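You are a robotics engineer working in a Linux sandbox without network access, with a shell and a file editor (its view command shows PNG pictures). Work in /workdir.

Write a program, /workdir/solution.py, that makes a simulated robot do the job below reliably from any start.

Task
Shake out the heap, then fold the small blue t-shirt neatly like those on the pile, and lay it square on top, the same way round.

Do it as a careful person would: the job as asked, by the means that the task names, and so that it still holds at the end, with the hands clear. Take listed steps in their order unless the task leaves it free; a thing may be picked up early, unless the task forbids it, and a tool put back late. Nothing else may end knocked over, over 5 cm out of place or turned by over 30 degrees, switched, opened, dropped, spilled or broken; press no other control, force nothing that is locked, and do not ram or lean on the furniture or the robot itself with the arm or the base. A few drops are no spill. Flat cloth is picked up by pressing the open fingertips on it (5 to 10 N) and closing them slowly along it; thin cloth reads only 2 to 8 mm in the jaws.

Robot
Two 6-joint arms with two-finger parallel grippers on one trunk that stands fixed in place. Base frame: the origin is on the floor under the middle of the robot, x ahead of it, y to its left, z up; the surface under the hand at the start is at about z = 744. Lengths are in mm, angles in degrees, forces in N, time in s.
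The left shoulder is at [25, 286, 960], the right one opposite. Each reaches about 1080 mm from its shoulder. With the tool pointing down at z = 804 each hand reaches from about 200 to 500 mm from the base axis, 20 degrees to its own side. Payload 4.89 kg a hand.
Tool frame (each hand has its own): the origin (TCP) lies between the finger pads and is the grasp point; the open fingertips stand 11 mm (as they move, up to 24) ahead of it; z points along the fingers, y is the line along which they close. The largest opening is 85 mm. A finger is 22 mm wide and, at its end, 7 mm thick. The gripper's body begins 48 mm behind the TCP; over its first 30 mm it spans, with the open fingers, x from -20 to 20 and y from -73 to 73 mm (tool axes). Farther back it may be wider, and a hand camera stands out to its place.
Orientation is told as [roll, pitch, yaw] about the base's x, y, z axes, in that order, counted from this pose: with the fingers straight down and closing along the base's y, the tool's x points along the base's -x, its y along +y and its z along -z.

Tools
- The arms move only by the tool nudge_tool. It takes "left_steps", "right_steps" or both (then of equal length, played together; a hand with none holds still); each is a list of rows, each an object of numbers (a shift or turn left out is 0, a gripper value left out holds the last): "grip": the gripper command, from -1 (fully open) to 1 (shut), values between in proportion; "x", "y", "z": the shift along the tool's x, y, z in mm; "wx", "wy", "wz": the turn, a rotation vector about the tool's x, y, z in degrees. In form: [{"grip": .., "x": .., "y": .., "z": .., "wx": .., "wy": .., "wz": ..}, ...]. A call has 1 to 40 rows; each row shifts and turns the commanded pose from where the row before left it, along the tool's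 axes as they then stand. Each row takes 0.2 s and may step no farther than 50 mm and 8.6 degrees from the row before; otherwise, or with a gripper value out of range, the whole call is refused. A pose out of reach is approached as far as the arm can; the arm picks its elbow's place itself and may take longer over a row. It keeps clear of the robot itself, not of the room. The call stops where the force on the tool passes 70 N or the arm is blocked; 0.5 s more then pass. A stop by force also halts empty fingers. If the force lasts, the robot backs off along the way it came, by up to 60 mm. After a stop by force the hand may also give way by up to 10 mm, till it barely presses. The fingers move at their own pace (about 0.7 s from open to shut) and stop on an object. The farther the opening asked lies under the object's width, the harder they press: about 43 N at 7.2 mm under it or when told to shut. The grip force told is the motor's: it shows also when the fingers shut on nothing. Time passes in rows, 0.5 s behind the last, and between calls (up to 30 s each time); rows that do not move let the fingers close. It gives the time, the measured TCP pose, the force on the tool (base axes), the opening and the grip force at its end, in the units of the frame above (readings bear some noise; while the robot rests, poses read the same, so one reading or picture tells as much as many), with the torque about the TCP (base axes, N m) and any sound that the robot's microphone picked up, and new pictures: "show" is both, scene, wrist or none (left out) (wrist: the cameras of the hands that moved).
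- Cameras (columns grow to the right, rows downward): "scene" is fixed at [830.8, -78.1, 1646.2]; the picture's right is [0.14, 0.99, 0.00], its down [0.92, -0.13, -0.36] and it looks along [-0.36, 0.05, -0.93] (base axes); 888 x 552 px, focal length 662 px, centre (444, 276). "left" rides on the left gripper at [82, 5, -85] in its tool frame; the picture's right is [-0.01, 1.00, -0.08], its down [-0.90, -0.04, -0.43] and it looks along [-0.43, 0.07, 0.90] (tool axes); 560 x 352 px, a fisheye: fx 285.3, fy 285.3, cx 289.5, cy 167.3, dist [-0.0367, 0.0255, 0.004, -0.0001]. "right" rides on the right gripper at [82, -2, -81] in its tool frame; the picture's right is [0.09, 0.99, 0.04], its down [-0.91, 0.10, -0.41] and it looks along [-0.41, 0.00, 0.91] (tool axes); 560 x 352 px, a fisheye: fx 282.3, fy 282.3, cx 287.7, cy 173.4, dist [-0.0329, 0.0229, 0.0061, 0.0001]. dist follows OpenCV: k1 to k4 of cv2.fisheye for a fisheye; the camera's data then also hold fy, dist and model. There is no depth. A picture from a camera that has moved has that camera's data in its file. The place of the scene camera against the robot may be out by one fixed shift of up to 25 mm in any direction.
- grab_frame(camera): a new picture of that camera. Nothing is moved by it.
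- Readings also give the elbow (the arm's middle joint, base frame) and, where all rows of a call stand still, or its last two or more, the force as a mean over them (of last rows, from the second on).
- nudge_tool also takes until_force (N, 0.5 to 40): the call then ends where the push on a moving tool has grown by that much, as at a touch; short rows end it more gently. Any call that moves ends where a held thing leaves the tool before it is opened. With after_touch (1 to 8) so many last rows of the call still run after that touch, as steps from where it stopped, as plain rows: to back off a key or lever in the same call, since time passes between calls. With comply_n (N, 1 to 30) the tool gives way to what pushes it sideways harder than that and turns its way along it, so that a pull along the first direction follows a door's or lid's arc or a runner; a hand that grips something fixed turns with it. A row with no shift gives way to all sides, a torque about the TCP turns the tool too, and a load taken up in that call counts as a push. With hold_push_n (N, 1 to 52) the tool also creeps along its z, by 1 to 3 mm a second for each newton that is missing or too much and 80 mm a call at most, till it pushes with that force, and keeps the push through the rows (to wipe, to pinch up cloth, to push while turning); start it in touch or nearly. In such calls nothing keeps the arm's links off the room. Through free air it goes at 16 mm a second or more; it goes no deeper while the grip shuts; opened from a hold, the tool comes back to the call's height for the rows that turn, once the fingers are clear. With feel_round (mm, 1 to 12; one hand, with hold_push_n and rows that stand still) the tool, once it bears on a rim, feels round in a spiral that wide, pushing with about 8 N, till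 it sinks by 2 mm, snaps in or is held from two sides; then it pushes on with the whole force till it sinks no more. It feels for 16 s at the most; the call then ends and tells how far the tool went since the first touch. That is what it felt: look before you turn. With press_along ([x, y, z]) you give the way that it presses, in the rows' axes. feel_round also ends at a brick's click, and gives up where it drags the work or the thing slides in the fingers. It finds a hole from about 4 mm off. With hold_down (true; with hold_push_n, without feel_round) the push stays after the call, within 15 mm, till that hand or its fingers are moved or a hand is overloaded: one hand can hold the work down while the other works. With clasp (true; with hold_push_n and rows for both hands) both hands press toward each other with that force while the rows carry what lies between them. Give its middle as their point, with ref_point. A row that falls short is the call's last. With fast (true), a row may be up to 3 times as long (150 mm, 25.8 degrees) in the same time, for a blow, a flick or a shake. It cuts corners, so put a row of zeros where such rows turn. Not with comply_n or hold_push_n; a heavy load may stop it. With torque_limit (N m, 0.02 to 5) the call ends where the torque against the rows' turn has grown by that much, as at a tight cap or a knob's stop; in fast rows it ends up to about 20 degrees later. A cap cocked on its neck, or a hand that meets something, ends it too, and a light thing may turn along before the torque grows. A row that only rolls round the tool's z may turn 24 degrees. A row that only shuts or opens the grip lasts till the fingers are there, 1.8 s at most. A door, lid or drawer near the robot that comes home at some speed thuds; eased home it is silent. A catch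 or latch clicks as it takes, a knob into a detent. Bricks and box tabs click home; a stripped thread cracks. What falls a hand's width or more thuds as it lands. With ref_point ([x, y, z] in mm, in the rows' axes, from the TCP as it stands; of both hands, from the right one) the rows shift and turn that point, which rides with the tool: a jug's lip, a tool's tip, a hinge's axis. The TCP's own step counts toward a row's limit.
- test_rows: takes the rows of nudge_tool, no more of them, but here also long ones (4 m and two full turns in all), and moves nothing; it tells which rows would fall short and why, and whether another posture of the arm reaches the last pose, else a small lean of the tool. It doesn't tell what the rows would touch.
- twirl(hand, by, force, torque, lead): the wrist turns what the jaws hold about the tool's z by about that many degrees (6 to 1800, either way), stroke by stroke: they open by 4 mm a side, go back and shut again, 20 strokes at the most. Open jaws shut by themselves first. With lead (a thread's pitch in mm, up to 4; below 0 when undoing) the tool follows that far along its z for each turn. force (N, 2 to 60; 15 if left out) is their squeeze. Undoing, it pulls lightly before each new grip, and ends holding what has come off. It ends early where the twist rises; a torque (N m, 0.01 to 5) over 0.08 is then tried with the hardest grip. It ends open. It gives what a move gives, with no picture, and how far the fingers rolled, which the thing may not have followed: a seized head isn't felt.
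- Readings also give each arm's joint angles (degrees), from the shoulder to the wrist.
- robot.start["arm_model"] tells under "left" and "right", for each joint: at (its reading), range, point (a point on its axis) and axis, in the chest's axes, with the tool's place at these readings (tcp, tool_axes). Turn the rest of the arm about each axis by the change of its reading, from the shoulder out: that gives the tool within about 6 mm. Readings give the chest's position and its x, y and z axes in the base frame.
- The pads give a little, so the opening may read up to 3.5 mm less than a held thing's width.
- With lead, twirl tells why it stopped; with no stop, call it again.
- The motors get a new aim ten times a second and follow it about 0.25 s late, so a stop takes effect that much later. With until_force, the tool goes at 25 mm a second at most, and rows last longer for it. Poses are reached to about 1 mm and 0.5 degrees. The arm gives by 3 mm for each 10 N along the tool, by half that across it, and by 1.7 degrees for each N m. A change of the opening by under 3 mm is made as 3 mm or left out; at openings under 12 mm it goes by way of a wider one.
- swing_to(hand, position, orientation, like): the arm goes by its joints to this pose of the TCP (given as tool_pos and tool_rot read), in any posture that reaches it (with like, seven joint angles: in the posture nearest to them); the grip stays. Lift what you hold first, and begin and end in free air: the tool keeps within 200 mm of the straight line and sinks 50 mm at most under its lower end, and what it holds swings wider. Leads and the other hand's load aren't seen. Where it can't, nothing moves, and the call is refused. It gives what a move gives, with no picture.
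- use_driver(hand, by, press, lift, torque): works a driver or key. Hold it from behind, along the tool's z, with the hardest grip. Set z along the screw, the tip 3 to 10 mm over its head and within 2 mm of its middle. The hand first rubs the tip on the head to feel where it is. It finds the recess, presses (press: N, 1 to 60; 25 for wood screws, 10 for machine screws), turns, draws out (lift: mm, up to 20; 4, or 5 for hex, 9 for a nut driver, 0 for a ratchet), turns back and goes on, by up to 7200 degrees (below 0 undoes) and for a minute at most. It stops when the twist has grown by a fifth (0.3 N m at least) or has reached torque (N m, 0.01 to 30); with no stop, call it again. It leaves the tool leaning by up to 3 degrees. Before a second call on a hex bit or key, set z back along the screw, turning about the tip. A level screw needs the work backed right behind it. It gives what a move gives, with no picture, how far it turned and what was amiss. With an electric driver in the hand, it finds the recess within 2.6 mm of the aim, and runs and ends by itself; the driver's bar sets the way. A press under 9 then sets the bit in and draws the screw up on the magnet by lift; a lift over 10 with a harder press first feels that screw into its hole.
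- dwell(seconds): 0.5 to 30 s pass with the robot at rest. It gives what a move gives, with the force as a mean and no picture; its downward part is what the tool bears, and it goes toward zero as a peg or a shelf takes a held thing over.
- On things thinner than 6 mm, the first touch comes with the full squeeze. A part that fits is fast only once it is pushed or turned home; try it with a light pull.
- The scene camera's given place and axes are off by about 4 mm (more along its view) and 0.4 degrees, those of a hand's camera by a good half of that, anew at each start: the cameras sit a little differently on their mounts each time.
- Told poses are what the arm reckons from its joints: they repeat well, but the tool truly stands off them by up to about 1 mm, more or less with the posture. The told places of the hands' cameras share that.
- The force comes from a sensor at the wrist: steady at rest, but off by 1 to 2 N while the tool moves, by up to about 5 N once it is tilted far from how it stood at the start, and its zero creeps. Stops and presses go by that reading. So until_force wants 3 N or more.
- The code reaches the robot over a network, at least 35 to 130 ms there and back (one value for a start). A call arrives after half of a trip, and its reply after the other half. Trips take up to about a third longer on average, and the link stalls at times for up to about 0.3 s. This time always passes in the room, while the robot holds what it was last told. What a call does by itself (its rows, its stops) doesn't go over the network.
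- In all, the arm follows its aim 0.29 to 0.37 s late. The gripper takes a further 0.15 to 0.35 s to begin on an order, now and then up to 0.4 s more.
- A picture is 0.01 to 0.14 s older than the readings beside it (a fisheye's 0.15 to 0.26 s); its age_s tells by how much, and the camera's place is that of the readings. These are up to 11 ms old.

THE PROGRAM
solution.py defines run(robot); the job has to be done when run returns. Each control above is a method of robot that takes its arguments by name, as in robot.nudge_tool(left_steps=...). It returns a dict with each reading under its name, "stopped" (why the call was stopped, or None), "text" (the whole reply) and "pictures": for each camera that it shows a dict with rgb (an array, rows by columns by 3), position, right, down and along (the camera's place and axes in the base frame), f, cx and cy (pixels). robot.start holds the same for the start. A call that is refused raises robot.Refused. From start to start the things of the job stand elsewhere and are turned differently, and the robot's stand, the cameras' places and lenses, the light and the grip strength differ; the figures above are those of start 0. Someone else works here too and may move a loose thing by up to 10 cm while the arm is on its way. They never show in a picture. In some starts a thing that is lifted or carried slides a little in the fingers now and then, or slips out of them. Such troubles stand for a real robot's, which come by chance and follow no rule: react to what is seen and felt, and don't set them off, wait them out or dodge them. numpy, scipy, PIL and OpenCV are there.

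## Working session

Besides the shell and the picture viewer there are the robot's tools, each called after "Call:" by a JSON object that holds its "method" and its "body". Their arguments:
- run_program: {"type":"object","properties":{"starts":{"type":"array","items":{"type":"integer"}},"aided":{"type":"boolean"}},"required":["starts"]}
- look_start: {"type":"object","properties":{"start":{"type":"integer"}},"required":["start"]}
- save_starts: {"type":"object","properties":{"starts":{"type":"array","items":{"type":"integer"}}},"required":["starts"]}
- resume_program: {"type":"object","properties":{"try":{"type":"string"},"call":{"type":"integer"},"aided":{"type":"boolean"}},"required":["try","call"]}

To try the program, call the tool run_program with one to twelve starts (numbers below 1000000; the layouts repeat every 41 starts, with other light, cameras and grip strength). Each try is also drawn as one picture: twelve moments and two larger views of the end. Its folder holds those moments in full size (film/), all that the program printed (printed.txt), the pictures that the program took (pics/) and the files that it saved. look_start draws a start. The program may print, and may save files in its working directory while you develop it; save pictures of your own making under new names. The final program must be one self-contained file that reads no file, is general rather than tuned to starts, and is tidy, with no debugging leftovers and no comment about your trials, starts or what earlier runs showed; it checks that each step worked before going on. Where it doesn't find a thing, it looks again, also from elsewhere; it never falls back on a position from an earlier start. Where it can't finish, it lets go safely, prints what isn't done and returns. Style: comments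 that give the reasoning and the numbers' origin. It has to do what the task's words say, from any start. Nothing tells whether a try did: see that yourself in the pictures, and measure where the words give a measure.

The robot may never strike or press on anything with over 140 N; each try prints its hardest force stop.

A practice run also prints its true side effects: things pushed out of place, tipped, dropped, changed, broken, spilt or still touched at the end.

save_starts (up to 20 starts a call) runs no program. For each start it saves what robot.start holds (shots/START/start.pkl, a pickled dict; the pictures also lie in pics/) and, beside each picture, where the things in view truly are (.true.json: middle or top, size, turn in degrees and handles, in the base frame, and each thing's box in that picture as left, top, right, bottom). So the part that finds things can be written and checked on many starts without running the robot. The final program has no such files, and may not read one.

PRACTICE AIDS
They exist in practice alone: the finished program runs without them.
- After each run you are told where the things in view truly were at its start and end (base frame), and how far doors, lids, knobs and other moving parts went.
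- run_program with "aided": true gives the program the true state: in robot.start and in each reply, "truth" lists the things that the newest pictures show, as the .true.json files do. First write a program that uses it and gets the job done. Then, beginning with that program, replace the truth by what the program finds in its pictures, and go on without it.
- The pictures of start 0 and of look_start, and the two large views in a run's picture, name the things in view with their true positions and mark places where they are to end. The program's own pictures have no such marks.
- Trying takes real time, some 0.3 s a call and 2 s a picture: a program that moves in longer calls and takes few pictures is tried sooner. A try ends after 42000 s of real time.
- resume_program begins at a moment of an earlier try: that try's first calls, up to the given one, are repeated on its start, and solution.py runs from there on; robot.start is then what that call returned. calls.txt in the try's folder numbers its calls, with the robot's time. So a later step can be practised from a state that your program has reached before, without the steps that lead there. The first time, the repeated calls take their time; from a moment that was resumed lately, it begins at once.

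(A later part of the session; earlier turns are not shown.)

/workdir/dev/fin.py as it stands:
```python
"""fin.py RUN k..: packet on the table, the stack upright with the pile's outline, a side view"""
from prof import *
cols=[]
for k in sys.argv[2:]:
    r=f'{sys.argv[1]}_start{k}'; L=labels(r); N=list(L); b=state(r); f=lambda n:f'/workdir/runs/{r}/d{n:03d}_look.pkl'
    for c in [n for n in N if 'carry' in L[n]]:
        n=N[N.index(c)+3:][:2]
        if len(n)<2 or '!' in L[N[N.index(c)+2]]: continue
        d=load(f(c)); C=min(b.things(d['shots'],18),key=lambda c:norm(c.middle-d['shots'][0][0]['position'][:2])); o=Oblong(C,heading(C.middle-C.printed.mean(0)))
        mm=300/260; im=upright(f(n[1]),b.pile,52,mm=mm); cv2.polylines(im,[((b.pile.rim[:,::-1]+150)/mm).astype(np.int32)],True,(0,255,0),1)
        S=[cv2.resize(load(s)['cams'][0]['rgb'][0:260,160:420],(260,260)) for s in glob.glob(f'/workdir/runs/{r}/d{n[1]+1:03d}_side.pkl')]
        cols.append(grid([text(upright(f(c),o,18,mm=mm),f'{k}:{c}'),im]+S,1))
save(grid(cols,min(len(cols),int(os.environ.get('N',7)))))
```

```bash
cd /workdir/dev; for k in 71 21; do echo == $k; grep -B2 -A9 "TROUBLE" ../runs/021_start$k/log.txt | grep -E "clk|TROUBLE|^    self\.(play|shake|lay)" | sed 's/^\[[0-9]*s\] *//; s/ F\[[^]]*\]//g; s/\.[0-9]//g; s/Traceback.*//' | cut -c1-150; done | head -18; grep -hE "TROUBLE the shirt is out" -B14 ../runs/021_start112/log.txt | grep -E "HEM|ACT|REACH" | cut -c1-160; grep -hE "CHECK the (folded shirt is not neat l|shirt)" ../runs/021_start*/log.txt | sed 's/^\[[0-9]*s\] CHECK.*neat/\nP/; s/^\[[0-9]*s\] CHECK.*pile/ S/; s/\([a-z]\{2\}\)[a-z]*=/\1/g; s/ bu[0-9]* fi[0-9]*//' | tr -d '\n' | sed 's/P /\n/g'
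```

```text
== 71
clk 285 n=1  L [269, 775, 1084, -21, 27, -12] w3 R [269, 296, 1083, -23, -4, 182] w4 
clk 286 n=1  L [269, 775, 1085, -22, 22, -12] w3 R [268, 296, 1084, -26, -5, 181] w4 
TROUBLE a move was refused (row 1 steps farther than a row can; nothing moved) 
clk 356 n=17 {'until_force': 3} L [267, 788, 1090, -20, 34, 12] w3 R [268, 298, 1090, -23, -4, 195] w6 stopped in row 17 (left hand): the force on the
clk 357 n=1  L [269, 780, 1084, -18, 30, 12] w3 R [269, 296, 1083, -22, -4, 195] w6 
TROUBLE a move was refused (row 1 steps farther than a row can; nothing moved) 
clk 427 n=2  L [269, 748, 1083, -15, 27, 24] w3 R [268, 296, 1083, -18, -4, 176] w3 
clk 428 n=12 {'fast': True} L [243, 748, 1038, -8, 28, 23] w3 R [250, 296, 1048, -26, -1, 175] w3 
TROUBLE a hand fell short of its aim 
== 21
clk 259 n=2  L [269, 805, 1086, -34, 46, -1] w2 R [269, 316, 1087, -24, -1, 211] w2 
clk 260 n=12 {'fast': True} L [244, 806, 1042, -52, 43, -0] w2 R [247, 316, 1046, -37, -4, 208] w2 
TROUBLE a hand fell short of its aim 
[8726s] HEM laid True area 133752.0 print 5536.0 whole True [3.9, 13.7] [[16.0, 150.0], [14.0, -119.0]]
[8726s] ACT swap 1451.4 [False, True]
[17722s] HEM apex False area 94332.0 print 0.0 whole True [15.5, 21.5] None
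[17722s] ACT rough 2974.4

le6 wi-7 ta0 fr12 as-9 S he35 ov15 lo6 wi24! al6 as-11
le12 wi-8 ta-11 fr15 as-9 S he35 ov9 lo11 wi14 al7 as-7
le-0 wi-19 ta-3 fr8 as1 S he36 ov25! lo-1 wi20 al4 as6
le-13 wi-15 ta-12 fr-3 as-1 S he36 ov7 lo3 wi7 al-7 as4
le-15 wi-15 ta-4 fr0 as-3 S he36 ov12 lo-0 wi7 al-9 as4
le-10 wi-15 ta-3 fr0 as-0 S he29 ov26! lo-0 wi34! al-2 as-3
le6 wi-17 ta-13 fr11 as-3 S he32 ov11 lo10 wi9 al10 as-5
le3 wi-11 ta-8 fr10 as-3 S he32 ov19! lo2 wi18 al9 as-5
le1 wi-4 ta-2 fr12 as-6 S he30 ov18! lo9 wi30! al14 as-5
le12 wi-14 ta-1 fr17 as-4 S he37 ov7 lo9 wi2 al10 as-5
le-15 wi-20 ta-3 fr1 as-2 S he39 ov12 lo9 wi-7 al-6 as1
le-5 wi-2 ta21 fr-5 as2 S he42! ov13 lo8 wi15 al-2 as3
le-2 wi-14 ta-3 fr2 as-16!
le-0 wi-14 ta6 fr-1 as-5 S he35 ov3 lo2 wi-5 al-5 as-2
le-8 wi-21 ta-9 fr12 as-3 S he29 ov10 lo6 wi4 al12 as-6
le-17 wi-6 ta-12 fr-7! as3
le-16 wi-6 ta-14 fr9 as2 S he38 ov17 lo17 wi7 al9 as8
```

```bash
cd /workdir/dev; OMP_NUM_THREADS=1 N=7 python3 fin.py 021 144 61 220 67 112 21 62 71
```

```text
(no output)
```

View /workdir/pics/m0.png

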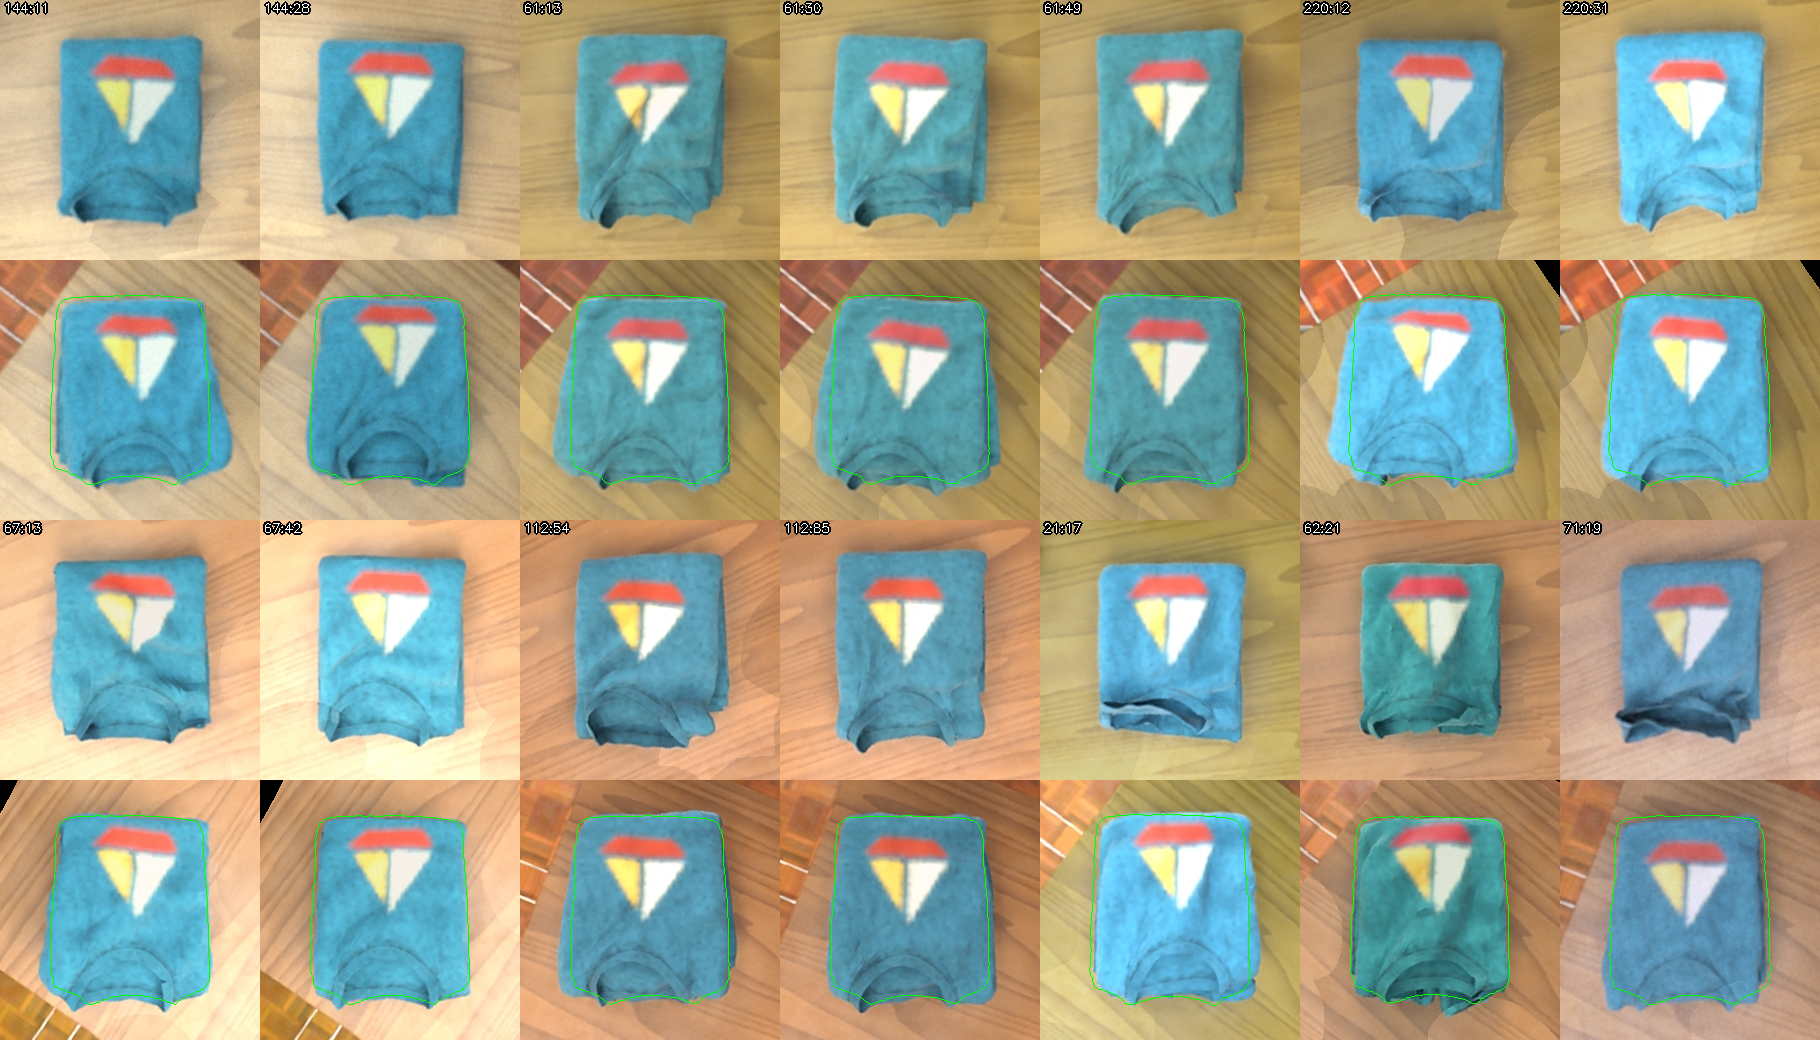

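```bash
cd /workdir; ls; wc -l src/*; cat src/a_geo.py src/b_arm.py src/c_body.py
```

```text
dev
pics
runs
shots
solution.py
src
src_ctx4
src_ctx5
src_ctx6
start0
  108 src/a_geo.py
  163 src/b_arm.py
  143 src/c_body.py
   38 src/d_room.py
  101 src/e_view.py
  104 src/f_shirt.py
  120 src/g_hands.py
  108 src/h_look.py
  117 src/i_lay.py
  165 src/j_spread.py
  203 src/k_fold.py
 1370 total
"""Shakes out a heaped t-shirt, folds it like those on the pile and lays it on top of them.

Cloth that hangs from two points takes a known shape. So the shirt is shaken out and laid down by
ever better grips until it lies flat. Then both sides are folded behind, the strip is folded in half
with the collar on top, and the packet is carried to the pile. The left hand's camera measures the
outcome of every step; a shirt that is not neat is shaken out and folded anew.

Lengths are in mm and angles in degrees, in the base frame unless another one is named.
"""
import collections
import contextlib
import itertools

import cv2
import numpy as np
from scipy import ndimage as ndi
from scipy.linalg import block_diag
from scipy.spatial import cKDTree
from scipy.spatial.transform import Rotation

HANDS = ("left", "right")
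LEFT, RIGHT = 0, 1
BOTH = [LEFT, RIGHT]
DOWN = np.diag([-1.0, 1.0, -1.0])  # tool axes at roll = pitch = yaw = 0
UP = np.array([0.0, 0.0, 1.0])


class Trouble(Exception):
    """A step did not work; the caller looks again and decides anew."""


class Blocked(Trouble):
    """An arm has met something."""


class OutOfReach(Trouble):
    """No way was found for the arms, and nothing has moved."""


# ---------------------------------------------------------------- geometry

def norm(v):
    return np.linalg.norm(v, axis=-1)


def dot(a, b):
    return np.einsum("...i,...i->...", a, b)


def unit(v):
    v = np.asarray(v, float)
    return v / np.maximum(norm(v), 1e-9)[..., None]


def heading(v):
    return float(np.degrees(np.arctan2(v[1], v[0])))


def toward(degrees):
    return np.array([np.cos(np.radians(degrees)), np.sin(np.radians(degrees))])


def wrap(degrees):
    return (degrees + 180.0) % 360.0 - 180.0


def turned(points, degrees):
    """Points (2D or 3D) turned about the vertical through the origin."""
    c, s = toward(degrees)
    out = np.array(points, float)
    out[..., :2] = out[..., :2] @ np.array([[c, s], [-s, c]])
    return out


class Frame:
    """A place and a heading on the table."""

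    def __init__(self, origin, angle):
        self.origin, self.angle = np.asarray(origin, float), angle

    def place(self, points):
        return self.origin + turned(points, self.angle)

    def local(self, points):
        return turned(points - self.origin, -self.angle)


def project(cam, points):
    """Pixels of base-frame points; what lies behind the lens lands far outside."""
    d = np.asarray(points, float) - cam["position"]
    x, y, z = (d @ np.asarray(cam[k]) for k in ("right", "down", "along"))
    r = np.maximum(np.hypot(x, y), 1e-9)
    angle, widest = np.arctan2(r, z), 1.45  # radians; no lens here sees that far out
    if cam.get("model") == "fisheye":
        bent = angle * np.polyval([*cam["dist"][::-1], 1.0], angle ** 2)
    else:
        bent = np.tan(np.minimum(angle, widest))
    scale = np.where(angle < widest, bent, 50.0) / r
    return np.stack([cam["cx"] + cam["f"] * x * scale,
                     cam["cy"] + cam.get("fy", cam["f"]) * y * scale], -1)


def sample(image, pixels):
    """Image values at a 2D array of pixels, zero outside the picture."""
    pixels = pixels.astype(np.float32)
    return cv2.remap(image, pixels[..., 0], pixels[..., 1], cv2.INTER_LINEAR)


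# ---------------------------------------------------------------- the arms
# A hand's pose is six numbers: the place of the shut fingertips, the lean of the
# fingers toward x and y (degrees), and the spin about the vertical.

TIP = 24.0  # shut fingertips ahead of the TCP
# Link sizes from robot.start["arm_model"]; the left arm mirrors the right one.
ARM_BASE = np.array([60.0, -420.0, 960.0])
UPPER_ARM, FOREARM, SHOULDER_OUT, WRIST_OUT, WRIST, HAND = 425.0, 392.0, 138.0, 134.0, 100.0, 242.3
# Capsules: foot, shoulder, upper arm, elbow, forearm, two wrist housings, gripper,
# knuckles, fingers, camera. They touch about where test_rows says that the links meet.
LINK_RADII = np.array([65.0, 62, 50, 62, 42, 44, 44, 44, 24, 14, 26])
NUDGES = 0.05 * np.eye(12).reshape(12, 1, 2, 6)  # of each number of a pair of poses, for slopes


def tool_axes(pose):
    flat = np.reshape(pose, (-1, 6))
    lean = Rotation.from_rotvec(flat[:, [4, 3, 5]] * [1, -1, 0], degrees=True)
    spin = Rotation.from_rotvec(flat[:, 5:] * UP, degrees=True)
    return ((lean * spin).as_matrix() @ DOWN).reshape(np.shape(pose)[:-1] + (3, 3))


def pose_of(tcp, axes, spin_near):
    """The six numbers of a tool frame; the spin is not wrapped, as the wrist's turns count."""
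    z = axes[:, 2]
    lean = unit(z[:2]) * np.degrees(np.arccos(np.clip(-z[2], -1, 1)))
    rest = DOWN @ tool_axes([0, 0, 0, *lean, 0]).T @ axes @ DOWN
    return np.array([*(tcp + TIP * z), *lean, spin_near + wrap(heading(rest[:, 0]) - spin_near)])


def posture(hand, poses):
    """Inverse kinematics, elbow up. Gives the capsules' ends (n, 11, 2, 3) and the
    room left to each limit of the arm (mm or degrees, negative when past it)."""
    mirror = np.array([1.0, 1.0 if hand == RIGHT else -1.0, 1.0])
    x, y, z = np.moveaxis(tool_axes(poses), -1, 0) * mirror
    tcp = poses[:, :3] * mirror - TIP * z
    head = tcp - HAND * z
    out = head - ARM_BASE
    radius = norm(out[:, :2])
    pan = np.arctan2(out[:, 1], out[:, 0]) - np.arcsin(np.minimum(WRIST_OUT / radius, 1))
    ahead = np.stack([np.cos(pan), np.sin(pan), 0 * pan], -1)
    side = np.cross(UP, ahead)
    link = unit(np.cross(z, side))
    wrist2 = head - WRIST * link
    wrist1 = wrist2 - WRIST_OUT * side
    far, high = dot(wrist1 - ARM_BASE, ahead), wrist1[:, 2] - ARM_BASE[2]
    reach = np.hypot(far, high)
    bend = np.arccos(np.clip((reach ** 2 - UPPER_ARM ** 2 - FOREARM ** 2)
                             / (2 * UPPER_ARM * FOREARM), -1, 1))
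    lift = np.arctan2(far, high) - np.arctan2(FOREARM * np.sin(bend),
                                              UPPER_ARM + FOREARM * np.cos(bend))
    base = ARM_BASE + 0 * tcp
    elbow = base + UPPER_ARM * (np.sin(lift)[:, None] * ahead + np.cos(lift)[:, None] * UP)
    pitch = np.degrees(lift + bend + np.arctan2(link[:, 2], dot(link, ahead)))
    swing = np.degrees(np.arcsin(dot(z, side)))
    about = np.degrees(pan) - mirror[1] * poses[:, 5]
    roll = about + wrap(np.degrees(np.arctan2(dot(np.cross(x, link), z), -dot(link, x))) - about)
    ends = np.array([
        (base - 150 * UP, base), (base, base + 180 * side),
        (base + SHOULDER_OUT * side, elbow + SHOULDER_OUT * side), (elbow + 180 * side, elbow),
        (elbow, wrist1), (wrist1 - 12 * side, wrist2), (wrist2 - 20 * link, head),
        (head - 20 * z, tcp - 110 * z), (tcp - 60 * z - 45 * y, tcp - 60 * z + 45 * y),
        (tcp - 50 * z, tcp + 10 * z), (tcp - 95 * z - 45 * x, tcp - 92 * z + 84 * x)])
    # The arm is kept off full stretch (817 mm), off the postures in which its joints would have
    # to whirl or its wrist would meet its forearm, and within half a turn of the last joint.
    room = np.stack([806 - reach, reach - 215, radius - 230, pitch + 55, 260 - pitch,
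                     65 - abs(swing), 168 - abs(roll), np.degrees(lift) + 40], -1)
    return np.moveaxis(ends, 2, 0) * mirror, room


def gaps(ends_a, radii_a, ends_b, radii_b):
    """For each capsule of a, its distance to the nearest capsule of b."""
    a, b = ends_a[..., :, None, :, :], ends_b[..., None, :, :, :]
    u, v = a[..., 1, :] - a[..., 0, :], b[..., 1, :] - b[..., 0, :]
    w = a[..., 0, :] - b[..., 0, :]
    uu, uv, vv, uw, vw = dot(u, u), dot(u, v), dot(v, v), dot(u, w), dot(v, w)
    s = np.clip((uv * vw - vv * uw) / (uu * vv - uv ** 2 + 1e-6), 0, 1)
    t = np.clip((uv * s + vw) / vv, 0, 1)
    s = np.clip((uv * t - uw) / uu, 0, 1)
    return (norm(w + s[..., None] * u - t[..., None] * v) - radii_b).min(-1) - radii_a


class Planner:
    """Bends a two-handed path until both arms keep clear of each other and the room."""

    FIXED = 1e3  # weight of a number that must stay as given
    # A graze shifts the light airer. Its berth covers half a bar (8 mm), the error of its
    # place (6 mm), the slack that plans may use (22 mm at most) and cut corners.
    BERTH = 42.0

    def __init__(self, table):
        self.table = table
        self.airer = None

    def shortfall(self, path):
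        """By how much each margin is missed at each of the (n, 2, 6) poses."""
        arms = [posture(hand, path[:, hand]) for hand in (LEFT, RIGHT)]
        apart = gaps(arms[LEFT][0][:, 1:], LINK_RADII[1:], arms[RIGHT][0][:, 3:], LINK_RADII[3:])
        # The margins cover the capsules' roughness and the corners that a quick arm cuts.
        room = [apart - np.where(LINK_RADII[1:] >= 50, 55, 35)]
        for ends, limits in arms:
            # Over the table: wrist, gripper, knuckles and camera.
            over = (ends[..., 2].min(-1) - LINK_RADII - self.table)[:, [5, 7, 8, 10]]
            room += [limits, over - [70, 45, 12, 35],
                     gaps(ends[:, 6:], LINK_RADII[6:], ends[:, :3], LINK_RADII[:3]) - 40]
            if self.airer:
                points = np.linspace(ends[:, 3:, 0], ends[:, 3:, 1], 11) - [*self.airer.origin, self.table]
                room.append(airer_distance(turned(points, -self.airer.angle)).min(0) - LINK_RADII[3:] - self.BERTH)
        return np.maximum(-np.concatenate(room, -1), 0)

    def worst(self, path):
        """The largest shortfall along a path, between its poses too."""
        return self.shortfall(np.linspace(path[:-1], path[1:], 6).reshape(-1, 2, 6)).max()

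    @staticmethod
    def ties(path, first):
        """How changes of a path turn the line between the hands in their jaws, counted from one pose."""
        line = unit(path[:, LEFT, :3] - path[:, RIGHT, :3])[:, None, None]
        slopes = np.degrees(line @ (tool_axes(path + NUDGES) - tool_axes(path))) / NUDGES.max()
        turns = block_diag(*slopes.reshape(12, -1, 6).transpose(1, 2, 0)).reshape(len(path), 6, -1)
        return (turns - turns[first]).reshape(-1, path.size)

    def refine(self, path, wish, weight, pinch=0, hands=(), evenness=1.0, steadiness=0.0):
        """Damped least squares on the distance from the wish, on unevenness and on missed margins.
        At the pose numbered pinch the jaws of hands slant as wished, and steadiness weighs how
        they wring the cloth from there on. Gives the path, its cost and its largest shortfall."""
        n = len(path)
        free = (weight < self.FIXED).ravel()
        # A degree of lean moves the wrist by some 6 mm, and weighs about that much more than a mm.
        steps = evenness * np.kron(np.diff(np.eye(n), axis=0), np.diag([0.04, 0.04, 0.04, 0.3, 0.3, 0.2] * 2))
        terms = np.vstack([np.diag(free * weight.ravel()), steps, steadiness * self.ties(wish, pinch)])
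        stiff = terms.T @ terms
        levelled, slant = np.zeros((n, 2)), tool_axes(wish)[..., 2, 1]
        levelled[pinch, list(hands)] = 100.0

        def faults(paths):
            short = self.shortfall(paths.reshape(-1, 2, 6)).reshape(paths.shape[:-2] + (-1,))
            return np.concatenate([short, levelled * (tool_axes(paths)[..., 2, 1] - slant)], -1)

        def cost(x, fault):
            return (fault ** 2).sum() + (x - wish).ravel() @ stiff @ (x - wish).ravel()

        fault, damping = faults(path), 0.03
        now = cost(path, fault)
        for _ in range(40 if free.any() else 0):
            slope = (faults(path + NUDGES) - fault) / NUDGES.max()
            hessian = stiff.copy()
            for i in range(n):
                hessian[12 * i:12 * i + 12, 12 * i:12 * i + 12] += slope[:, i] @ slope[:, i].T
            gradient = dot(slope, fault).T.ravel() + stiff @ (path - wish).ravel()
            hessian, step, gain = hessian[np.ix_(free, free)], np.zeros(12 * n), 0.0
            while gain <= 0 and damping < 1e3:
                step[free] = np.linalg.solve(hessian + damping * np.eye(free.sum()), -gradient[free])
                bent = path + step.reshape(path.shape) * min(1, 25 / (abs(step).max() + 1e-9))
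                bent_fault = faults(bent)
                gain = now - cost(bent, bent_fault)
                damping *= 0.3 if gain > 0 else 5
            if gain > 0:
                path, fault, now = bent, bent_fault, now - gain
            if gain <= 0.002 * now:
                break
        return path, now, abs(fault).max()


# ---------------------------------------------------------------- moving

ROW_TIME, MAX_ROWS, FULL_OPEN = 0.2, 40, 85.0  # from the brief
ROW_TURN = 7.8  # a tenth under what a row may turn
TOP_SPEED = 225.0  # mm/s, a tenth under what a row may step
PARKED = np.array([150.0, -60.0, 1080.0, 0.0, 0.0, 60.0])  # right hand, over the robot's own bench


class Body:
    """The two arms: plans paths, plays them as rows and keeps the commanded poses."""

    def __init__(self, robot, table):
        self.robot = robot
        self.reply = robot.start
        self.planner = Planner(table)
        self.aim = np.zeros((2, 6))
        self.aim = self.measured()

    def reading(self, name):
        return np.array([self.reply[f"{hand}_{name}"] for hand in HANDS], float)

    def measured(self):
        axes = Rotation.from_euler("xyz", self.reading("tool_rot"), degrees=True).as_matrix() @ DOWN
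        return np.array([pose_of(*hand) for hand in zip(self.reading("tool_pos"), axes, self.aim[:, 5])])

    def off_aim(self):
        return norm((self.measured() - self.aim)[:, :3]).max()

    def picture(self, camera):
        return self.robot.grab_frame(camera=camera)["pictures"][camera]

    def send(self, rows, **options):
        try:
            self.reply = self.robot.nudge_tool(**{f"{HANDS[h]}_steps": r for h, r in rows.items()}, **options)
        except self.robot.Refused as refusal:
            raise Trouble(f"a move was refused ({refusal})") from refusal

    def play(self, path, speed=TOP_SPEED, opening=None, **options):
        """Goes through the (n, 2, 6) poses at that speed (mm/s); opening is {hand: mm}."""
        opening = opening or {}
        path = np.concatenate([self.aim[None], path])
        hands = [h for h in (LEFT, RIGHT) if h in opening or np.ptp(path[:, h], axis=0).max() > 0.01]
        if not hands:
            return
        shifts, turns = self.steps(path)
        if not options.get("fast"):
            rows = np.maximum(norm(shifts) / (speed * ROW_TIME), norm(turns) / ROW_TURN).max(1) + 1e-6
            clock = np.concatenate([[0], np.cumsum(rows)])
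            ticks = np.linspace(0, clock[-1], int(np.ceil(clock[-1])) + 1)
            path = np.apply_along_axis(lambda values: np.interp(ticks, clock, values), 0, path)
            shifts, turns = self.steps(path)
        rows = {h: as_rows(shifts[:, h], turns[:, h]) for h in hands}
        for hand, width in opening.items():
            rows[hand][0].update(grip_row(width))
        for first in range(0, len(shifts), MAX_ROWS):
            self.send({h: r[first:first + MAX_ROWS] for h, r in rows.items()}, **options)
            self.aim = path[min(first + MAX_ROWS, len(shifts))].copy()
            # A hand that runs out of a quick move reads up to 10 mm behind its aim.
            if not self.reply["stopped"] and self.off_aim() > 12:
                self.reply = self.robot.dwell(seconds=0.5)
            if self.reply["stopped"] or self.off_aim() > 20:
                self.aim, why = self.measured(), self.reply["stopped"] or "a hand fell short of its aim"
                if "changed by as much" in why:  # the touch that was asked for
                    return
                raise (Blocked if "blocked" in why else Trouble)(why)

    @staticmethod
    def steps(path):
        """Shifts and turns from pose to pose, in the tool's axes."""
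        axes = tool_axes(path)
        back = axes[:-1].swapaxes(-1, -2)
        shifts = (back @ np.diff(path[..., :3] - TIP * axes[..., 2], axis=0)[..., None])[..., 0]
        turns = Rotation.from_matrix((back @ axes[1:]).reshape(-1, 3, 3)).as_rotvec(degrees=True)
        return shifts, turns.reshape(shifts.shape)

    def in_reach(self, path):
        """Whether the robot itself agrees that it can follow the poses from where it is."""
        picks = np.unique(np.linspace(0, len(path) - 1, MAX_ROWS).round().astype(int))
        shifts, turns = self.steps(np.concatenate([self.aim[None], path[picks]]))
        rows = {f"{hand}_steps": as_rows(shifts[:, h], turns[:, h]) for h, hand in enumerate(HANDS)}
        return "fall short" not in self.robot.test_rows(**rows)["text"]

    def settle(self, seconds=0.5):
        """Rests in free air, where the hands stand at their aims."""
        self.reply = self.robot.dwell(seconds=seconds)
        self.aim = self.measured()

    def shifted(self, hands, shift):
        poses = self.aim.copy()
        poses[hands, :3] += shift
        return poses

    def leg(self, start, goal, give_way=0.0):
        """A bowed way between two pairs of poses; the right hand keeps aside by up to give_way mm."""
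        count = int(max(norm((goal - start)[:, :3]).max() / 40, abs(goal - start)[:, 3:].max() / 15)) + 4
        shares = np.linspace(0, 1, count)[:, None, None]
        wish = start + (goal - start) * shares
        bulge = np.sin(np.pi * shares[:, 0]) ** 0.5
        wish[:, :, 2] += bulge * np.minimum([60 + give_way / 2, 60], 0.5 * norm((goal - start)[:, :2]) + give_way)
        wish[:, RIGHT, :2] += give_way * bulge * unit(PARKED[:2] - wish[:, RIGHT, :2])
        weight = np.tile([0.01, 0.01, 0.1, 0.01, 0.01, 0.01], (count, 2, 1))
        weight[[0, -1]] = Planner.FIXED
        if not give_way:
            weight[:, abs(goal - start).max(1) < 0.01] = Planner.FIXED
        return self.planner.refine(wish, wish, weight)[0]

    def route(self, start, goal):
        """A clear way for both hands, at once or else one after the other; None if there is none."""
        # The way may be as tight as its ends already are.
        allowed = max(10, 2 + self.planner.shortfall(np.array([start, goal])).max())
        left_first, right_first = np.array([[goal[LEFT], start[RIGHT]], [start[LEFT], goal[RIGHT]]])
        for stops, give_way in (([], 0), ([left_first], 0), ([right_first], 0), ([], 150), ([], 300)):
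            stops = [start, *stops, goal]
            path = np.vstack([self.leg(a, b, give_way) for a, b in zip(stops, stops[1:])])
            if self.planner.worst(path) <= allowed:
                return path
        return None

    def travel(self, goal, opening=None):
        path = self.route(self.aim, np.array(goal))
        if path is None:
            raise Trouble("no clear way for the arms")
        self.play(path[1:], opening=opening)

    def aim_camera(self, eye, lean, spin=0.0):
        """Brings the left camera to the place eye, the right hand out of its view."""
        pose = np.array([0, 0, 0, *lean, spin], float)
        pose[:3] = eye - tool_axes(pose) @ [80, 0, -83 - TIP]  # the camera's place on the hand
        wish = np.array([[pose, PARKED]])
        weight = np.array([[[0.05, 0.05, 0.02, 0.2, 0.2, 0.2], [Planner.FIXED] * 6]])
        self.travel(self.planner.refine(wish, wish, weight)[0][0], opening={LEFT: FULL_OPEN})
        self.settle()  # pictures are up to 0.26 s older than their poses
        return self.picture("left")


def as_rows(shifts, turns):
    return [dict(zip(("x", "y", "z", "wx", "wy", "wz"), row)) for row in np.hstack([shifts, turns]).tolist()]


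def grip_row(width):
    return {"grip": float(1 - 2 * width / FULL_OPEN)}
```

```bash
cd /workdir; cat src/d_room.py src/h_look.py
```

```text
# ---------------------------------------------------------------- the airer

# Its bars about the crossing of the side that faces the table (z from the table top),
# triangulated from pictures: two slanted poles, then the ends of the two top rails.
AIRER = np.array([[[0, 0, -55], [-216, 0, 562]], [[0, 0, -55], [216, 0, 562]],
                  [[-214, 0, 556], [-214, -120, 556]], [[214, 0, 556], [214, -120, 556]]], float)


def airer_distance(points):
    """From the wedge that the bars enclose, in the airer's own frame; negative inside."""
    x, y, z = np.moveaxis(points, -1, 0)
    crossing, top = AIRER[1]
    out, _, up = unit(top - crossing)
    beyond = np.stack([y, z - top[2], up * abs(x) - out * (z - crossing[2])], -1)
    return norm(np.maximum(beyond, 0)) + np.minimum(beyond.max(-1), 0)


def find_airer(cams, table):
    """Places the airer's bars where all pictures show thin white lines."""
    lines = []
    for cam in cams:
        pale = cv2.GaussianBlur(cam["rgb"].min(-1).astype(np.float32), (0, 0), 1.0)
        lines.append(np.minimum(cv2.morphologyEx(pale, cv2.MORPH_TOPHAT, np.ones((21, 21))), 70))
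    marks = np.concatenate([a + (b - a) * np.linspace(0.12, 1, count)[:, None]  # the table hides the crossing
                            for (a, b), count in zip(AIRER, (24, 24, 6, 6))])
    best = np.array([650.0, -200.0, 0.0])  # a coarse search round the table's right end, then a fine one
    for span, step, blur in ((260, 10, 4.0), (15, 3, 1.5)):
        shifts = np.arange(-span, span + 1.0, step)
        places = np.array([(best[0] + x, best[1] + y, table) for x in shifts for y in shifts])
        images = [cv2.GaussianBlur(line, (0, 0), blur) for line in lines]
        yaws = best[2] + np.linspace(-1, 1, 9) * (2 + span / 20)
        scores = np.array([sum(sample(image, project(cam, places[:, None] + turned(marks, yaw))).mean(1)
                               for image, cam in zip(images, cams)) for yaw in yaws])
        i, j = np.unravel_index(scores.argmax(), scores.shape)
        best = np.array([*places[j, :2], yaws[i]])
    return Frame(best[:2], best[2])


# ---------------------------------------------------------------- finding things

WORK_MIDDLE = np.array([520.0, 480.0])  # table that both hands reach, away from the airer
PRINT_SEEN = 1500.0  # mm2, about a quarter of the boat printed on a shirt's front


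def squareness(cloth):
    return cloth.area / np.prod(cv2.minAreaRect(cloth.rim.astype(np.float32))[1])


class Looker(Handler):
    """Keeps track of the pile and of the shirt, with the left hand's camera."""

    pile = pile_top = expected = None

    def free_arms(self):
        """The right hand starts beside or over the airer: it rises and swings about its base."""
        self.play([[[560, 400, 1150, 0, 0, 0], self.aim[RIGHT]]])
        turns = np.arange(2.5, 55 - self.reply["right_joint angles"][0], 2.5)
        path = np.tile(self.aim, (len(turns) + 1, 1, 1))
        for pose, turn in zip(path[:, RIGHT], turns):
            pose[:3] = turned(pose[:3] - ARM_BASE, turn) + ARM_BASE + UP * np.interp(turn, [0, 5, 20], [0, 55, 150])
            pose[5] += turn
        path[-1, RIGHT] = PARKED
        self.play(path)

    def survey_airer(self):
        """Views from three places well apart fix its distance too."""
        cams = [self.aim_camera(np.array([x, 280, 1250]), (lean, -45), -90) for x, lean in ((400, 10), (760, -15))]
        self.planner.airer = find_airer(cams + [self.picture("right")], self.table)

    def prepare(self):
        """Finds the table, the airer, the pile and the heap."""
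        if norm(self.aim[RIGHT, :2] - PARKED[:2]) > 50:
            self.free_arms()
        self.feel_table(WORK_MIDDLE)
        self.survey_airer()
        for at in ([570, 100], [680, 150], [560, 300]):  # the pile is the squarest thing that shows a print
            cloths = self.things(self.shots(at, 540), 30)
            pile = max((c for c in cloths if c.print_area > PRINT_SEEN), key=squareness, default=None)
            heap = max((c for c in cloths if c is not pile), key=lambda c: c.area, default=None)
            if pile and heap:
                break
        else:
            raise Trouble("the pile and the heap were not both found")
        self.expected = heap.middle
        self.pile, self.pile_top = self.find_pile(pile.middle)

    def shots(self, at, height):
        """Two pictures from one eye point over a place; each shows what the fingers hide in the other."""
        eye = np.array([*at, self.table + height])
        return [(self.aim_camera(eye, (lean, 0)), self.aim.copy()) for lean in (-24, 4)]

    def things(self, shots, level):
        view = TopView(shots, self.table + level)
        return [Cloth(view, with_print(part)) for mask in view.cloths() for part in parted(mask)]

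    def find_pile(self, near, rim_level=None):
        """The pile's outline and its height: that where two lines of sight to the print cross."""
        def pile_in(shots, level):
            found = [c for c in self.things(shots, level) if c.print_area > PRINT_SEEN and norm(c.middle - near) < 150]
            if not found:
                raise Trouble("no print shows on top of the pile")
            return min(found, key=lambda c: norm(c.middle - near))

        eyes, marks = [], []
        for offset in ([0, 200], [0, 0]):
            shots = self.shots(near + offset, 400)
            pile = pile_in(shots, 40)
            near = pile.middle
            eyes.append(shots[0][0]["position"] - self.table * UP)
            marks.append([*pile.printed.mean(0), 40])
        sights = np.subtract(marks, eyes)
        shares = np.linalg.lstsq(sights.T, eyes[1] - eyes[0], rcond=None)[0]
        top = (eyes[0] + shares[0] * sights[0])[2]
        pile = pile_in(shots, rim_level or top - 4)  # the rounded rim lies a little under the top
        # The print lies at the folded end, so the collar is the other way.
        return Oblong(pile, heading(pile.middle - pile.printed.mean(0))), top

    def from_pile(self, points):
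        return norm(np.maximum(abs(self.pile.local(points)) - [self.pile.length / 2, self.pile.width / 2], 0))

    def pile_moved(self, shots):
        """Whether the pictures show bare wood where the pile was."""
        view = TopView(shots, self.table + self.pile_top)
        was = (abs(self.pile.local(view.points)) < [self.pile.length / 2 - 22, self.pile.width / 2 - 14]).all(-1)
        patches, _ = ndi.label(ndi.binary_opening(view.seen & (view.blue < 0.6 * view.wood), iterations=3))
        wood = (patches > 0) & (np.bincount(patches.ravel())[patches] * CELL ** 2 > 10000)  # prints are smaller
        return (was & wood).sum() * CELL ** 2 > 1000

    def find_shirt(self, level=4.0, height=440, folded=False):
        """The largest blue thing beside the pile, outlined at that level; None if there is none."""
        for nearer, higher in ((20, 0), (70, 80), (0, 140), (20, 100)):
            shots = self.shots(self.expected - [nearer, 0], height + higher)
            if self.pile_moved(shots):
                self.pile, self.pile_top = self.find_pile(self.pile.origin)
            view, eye = TopView(shots, self.table + level), shots[0][0]["position"]
            foot = self.pile.place(self.pile.rim * 1.12)  # the shirts under the top one lie a little off
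            tall = self.pile_top + 60  # the shirt itself may lie there
            top = foot + (foot - eye[:2]) * (tall - level) / (eye[2] - self.table - tall)
            mask = max(view.cloths(without=np.vstack([foot, top])), key=np.sum, default=None)
            shirt = None if mask is None else Cloth(view, with_print(mask) if folded else mask)
            self.expected = shirt.middle if shirt else WORK_MIDDLE
            if shirt and shirt.whole:
                break
        return shirt
```

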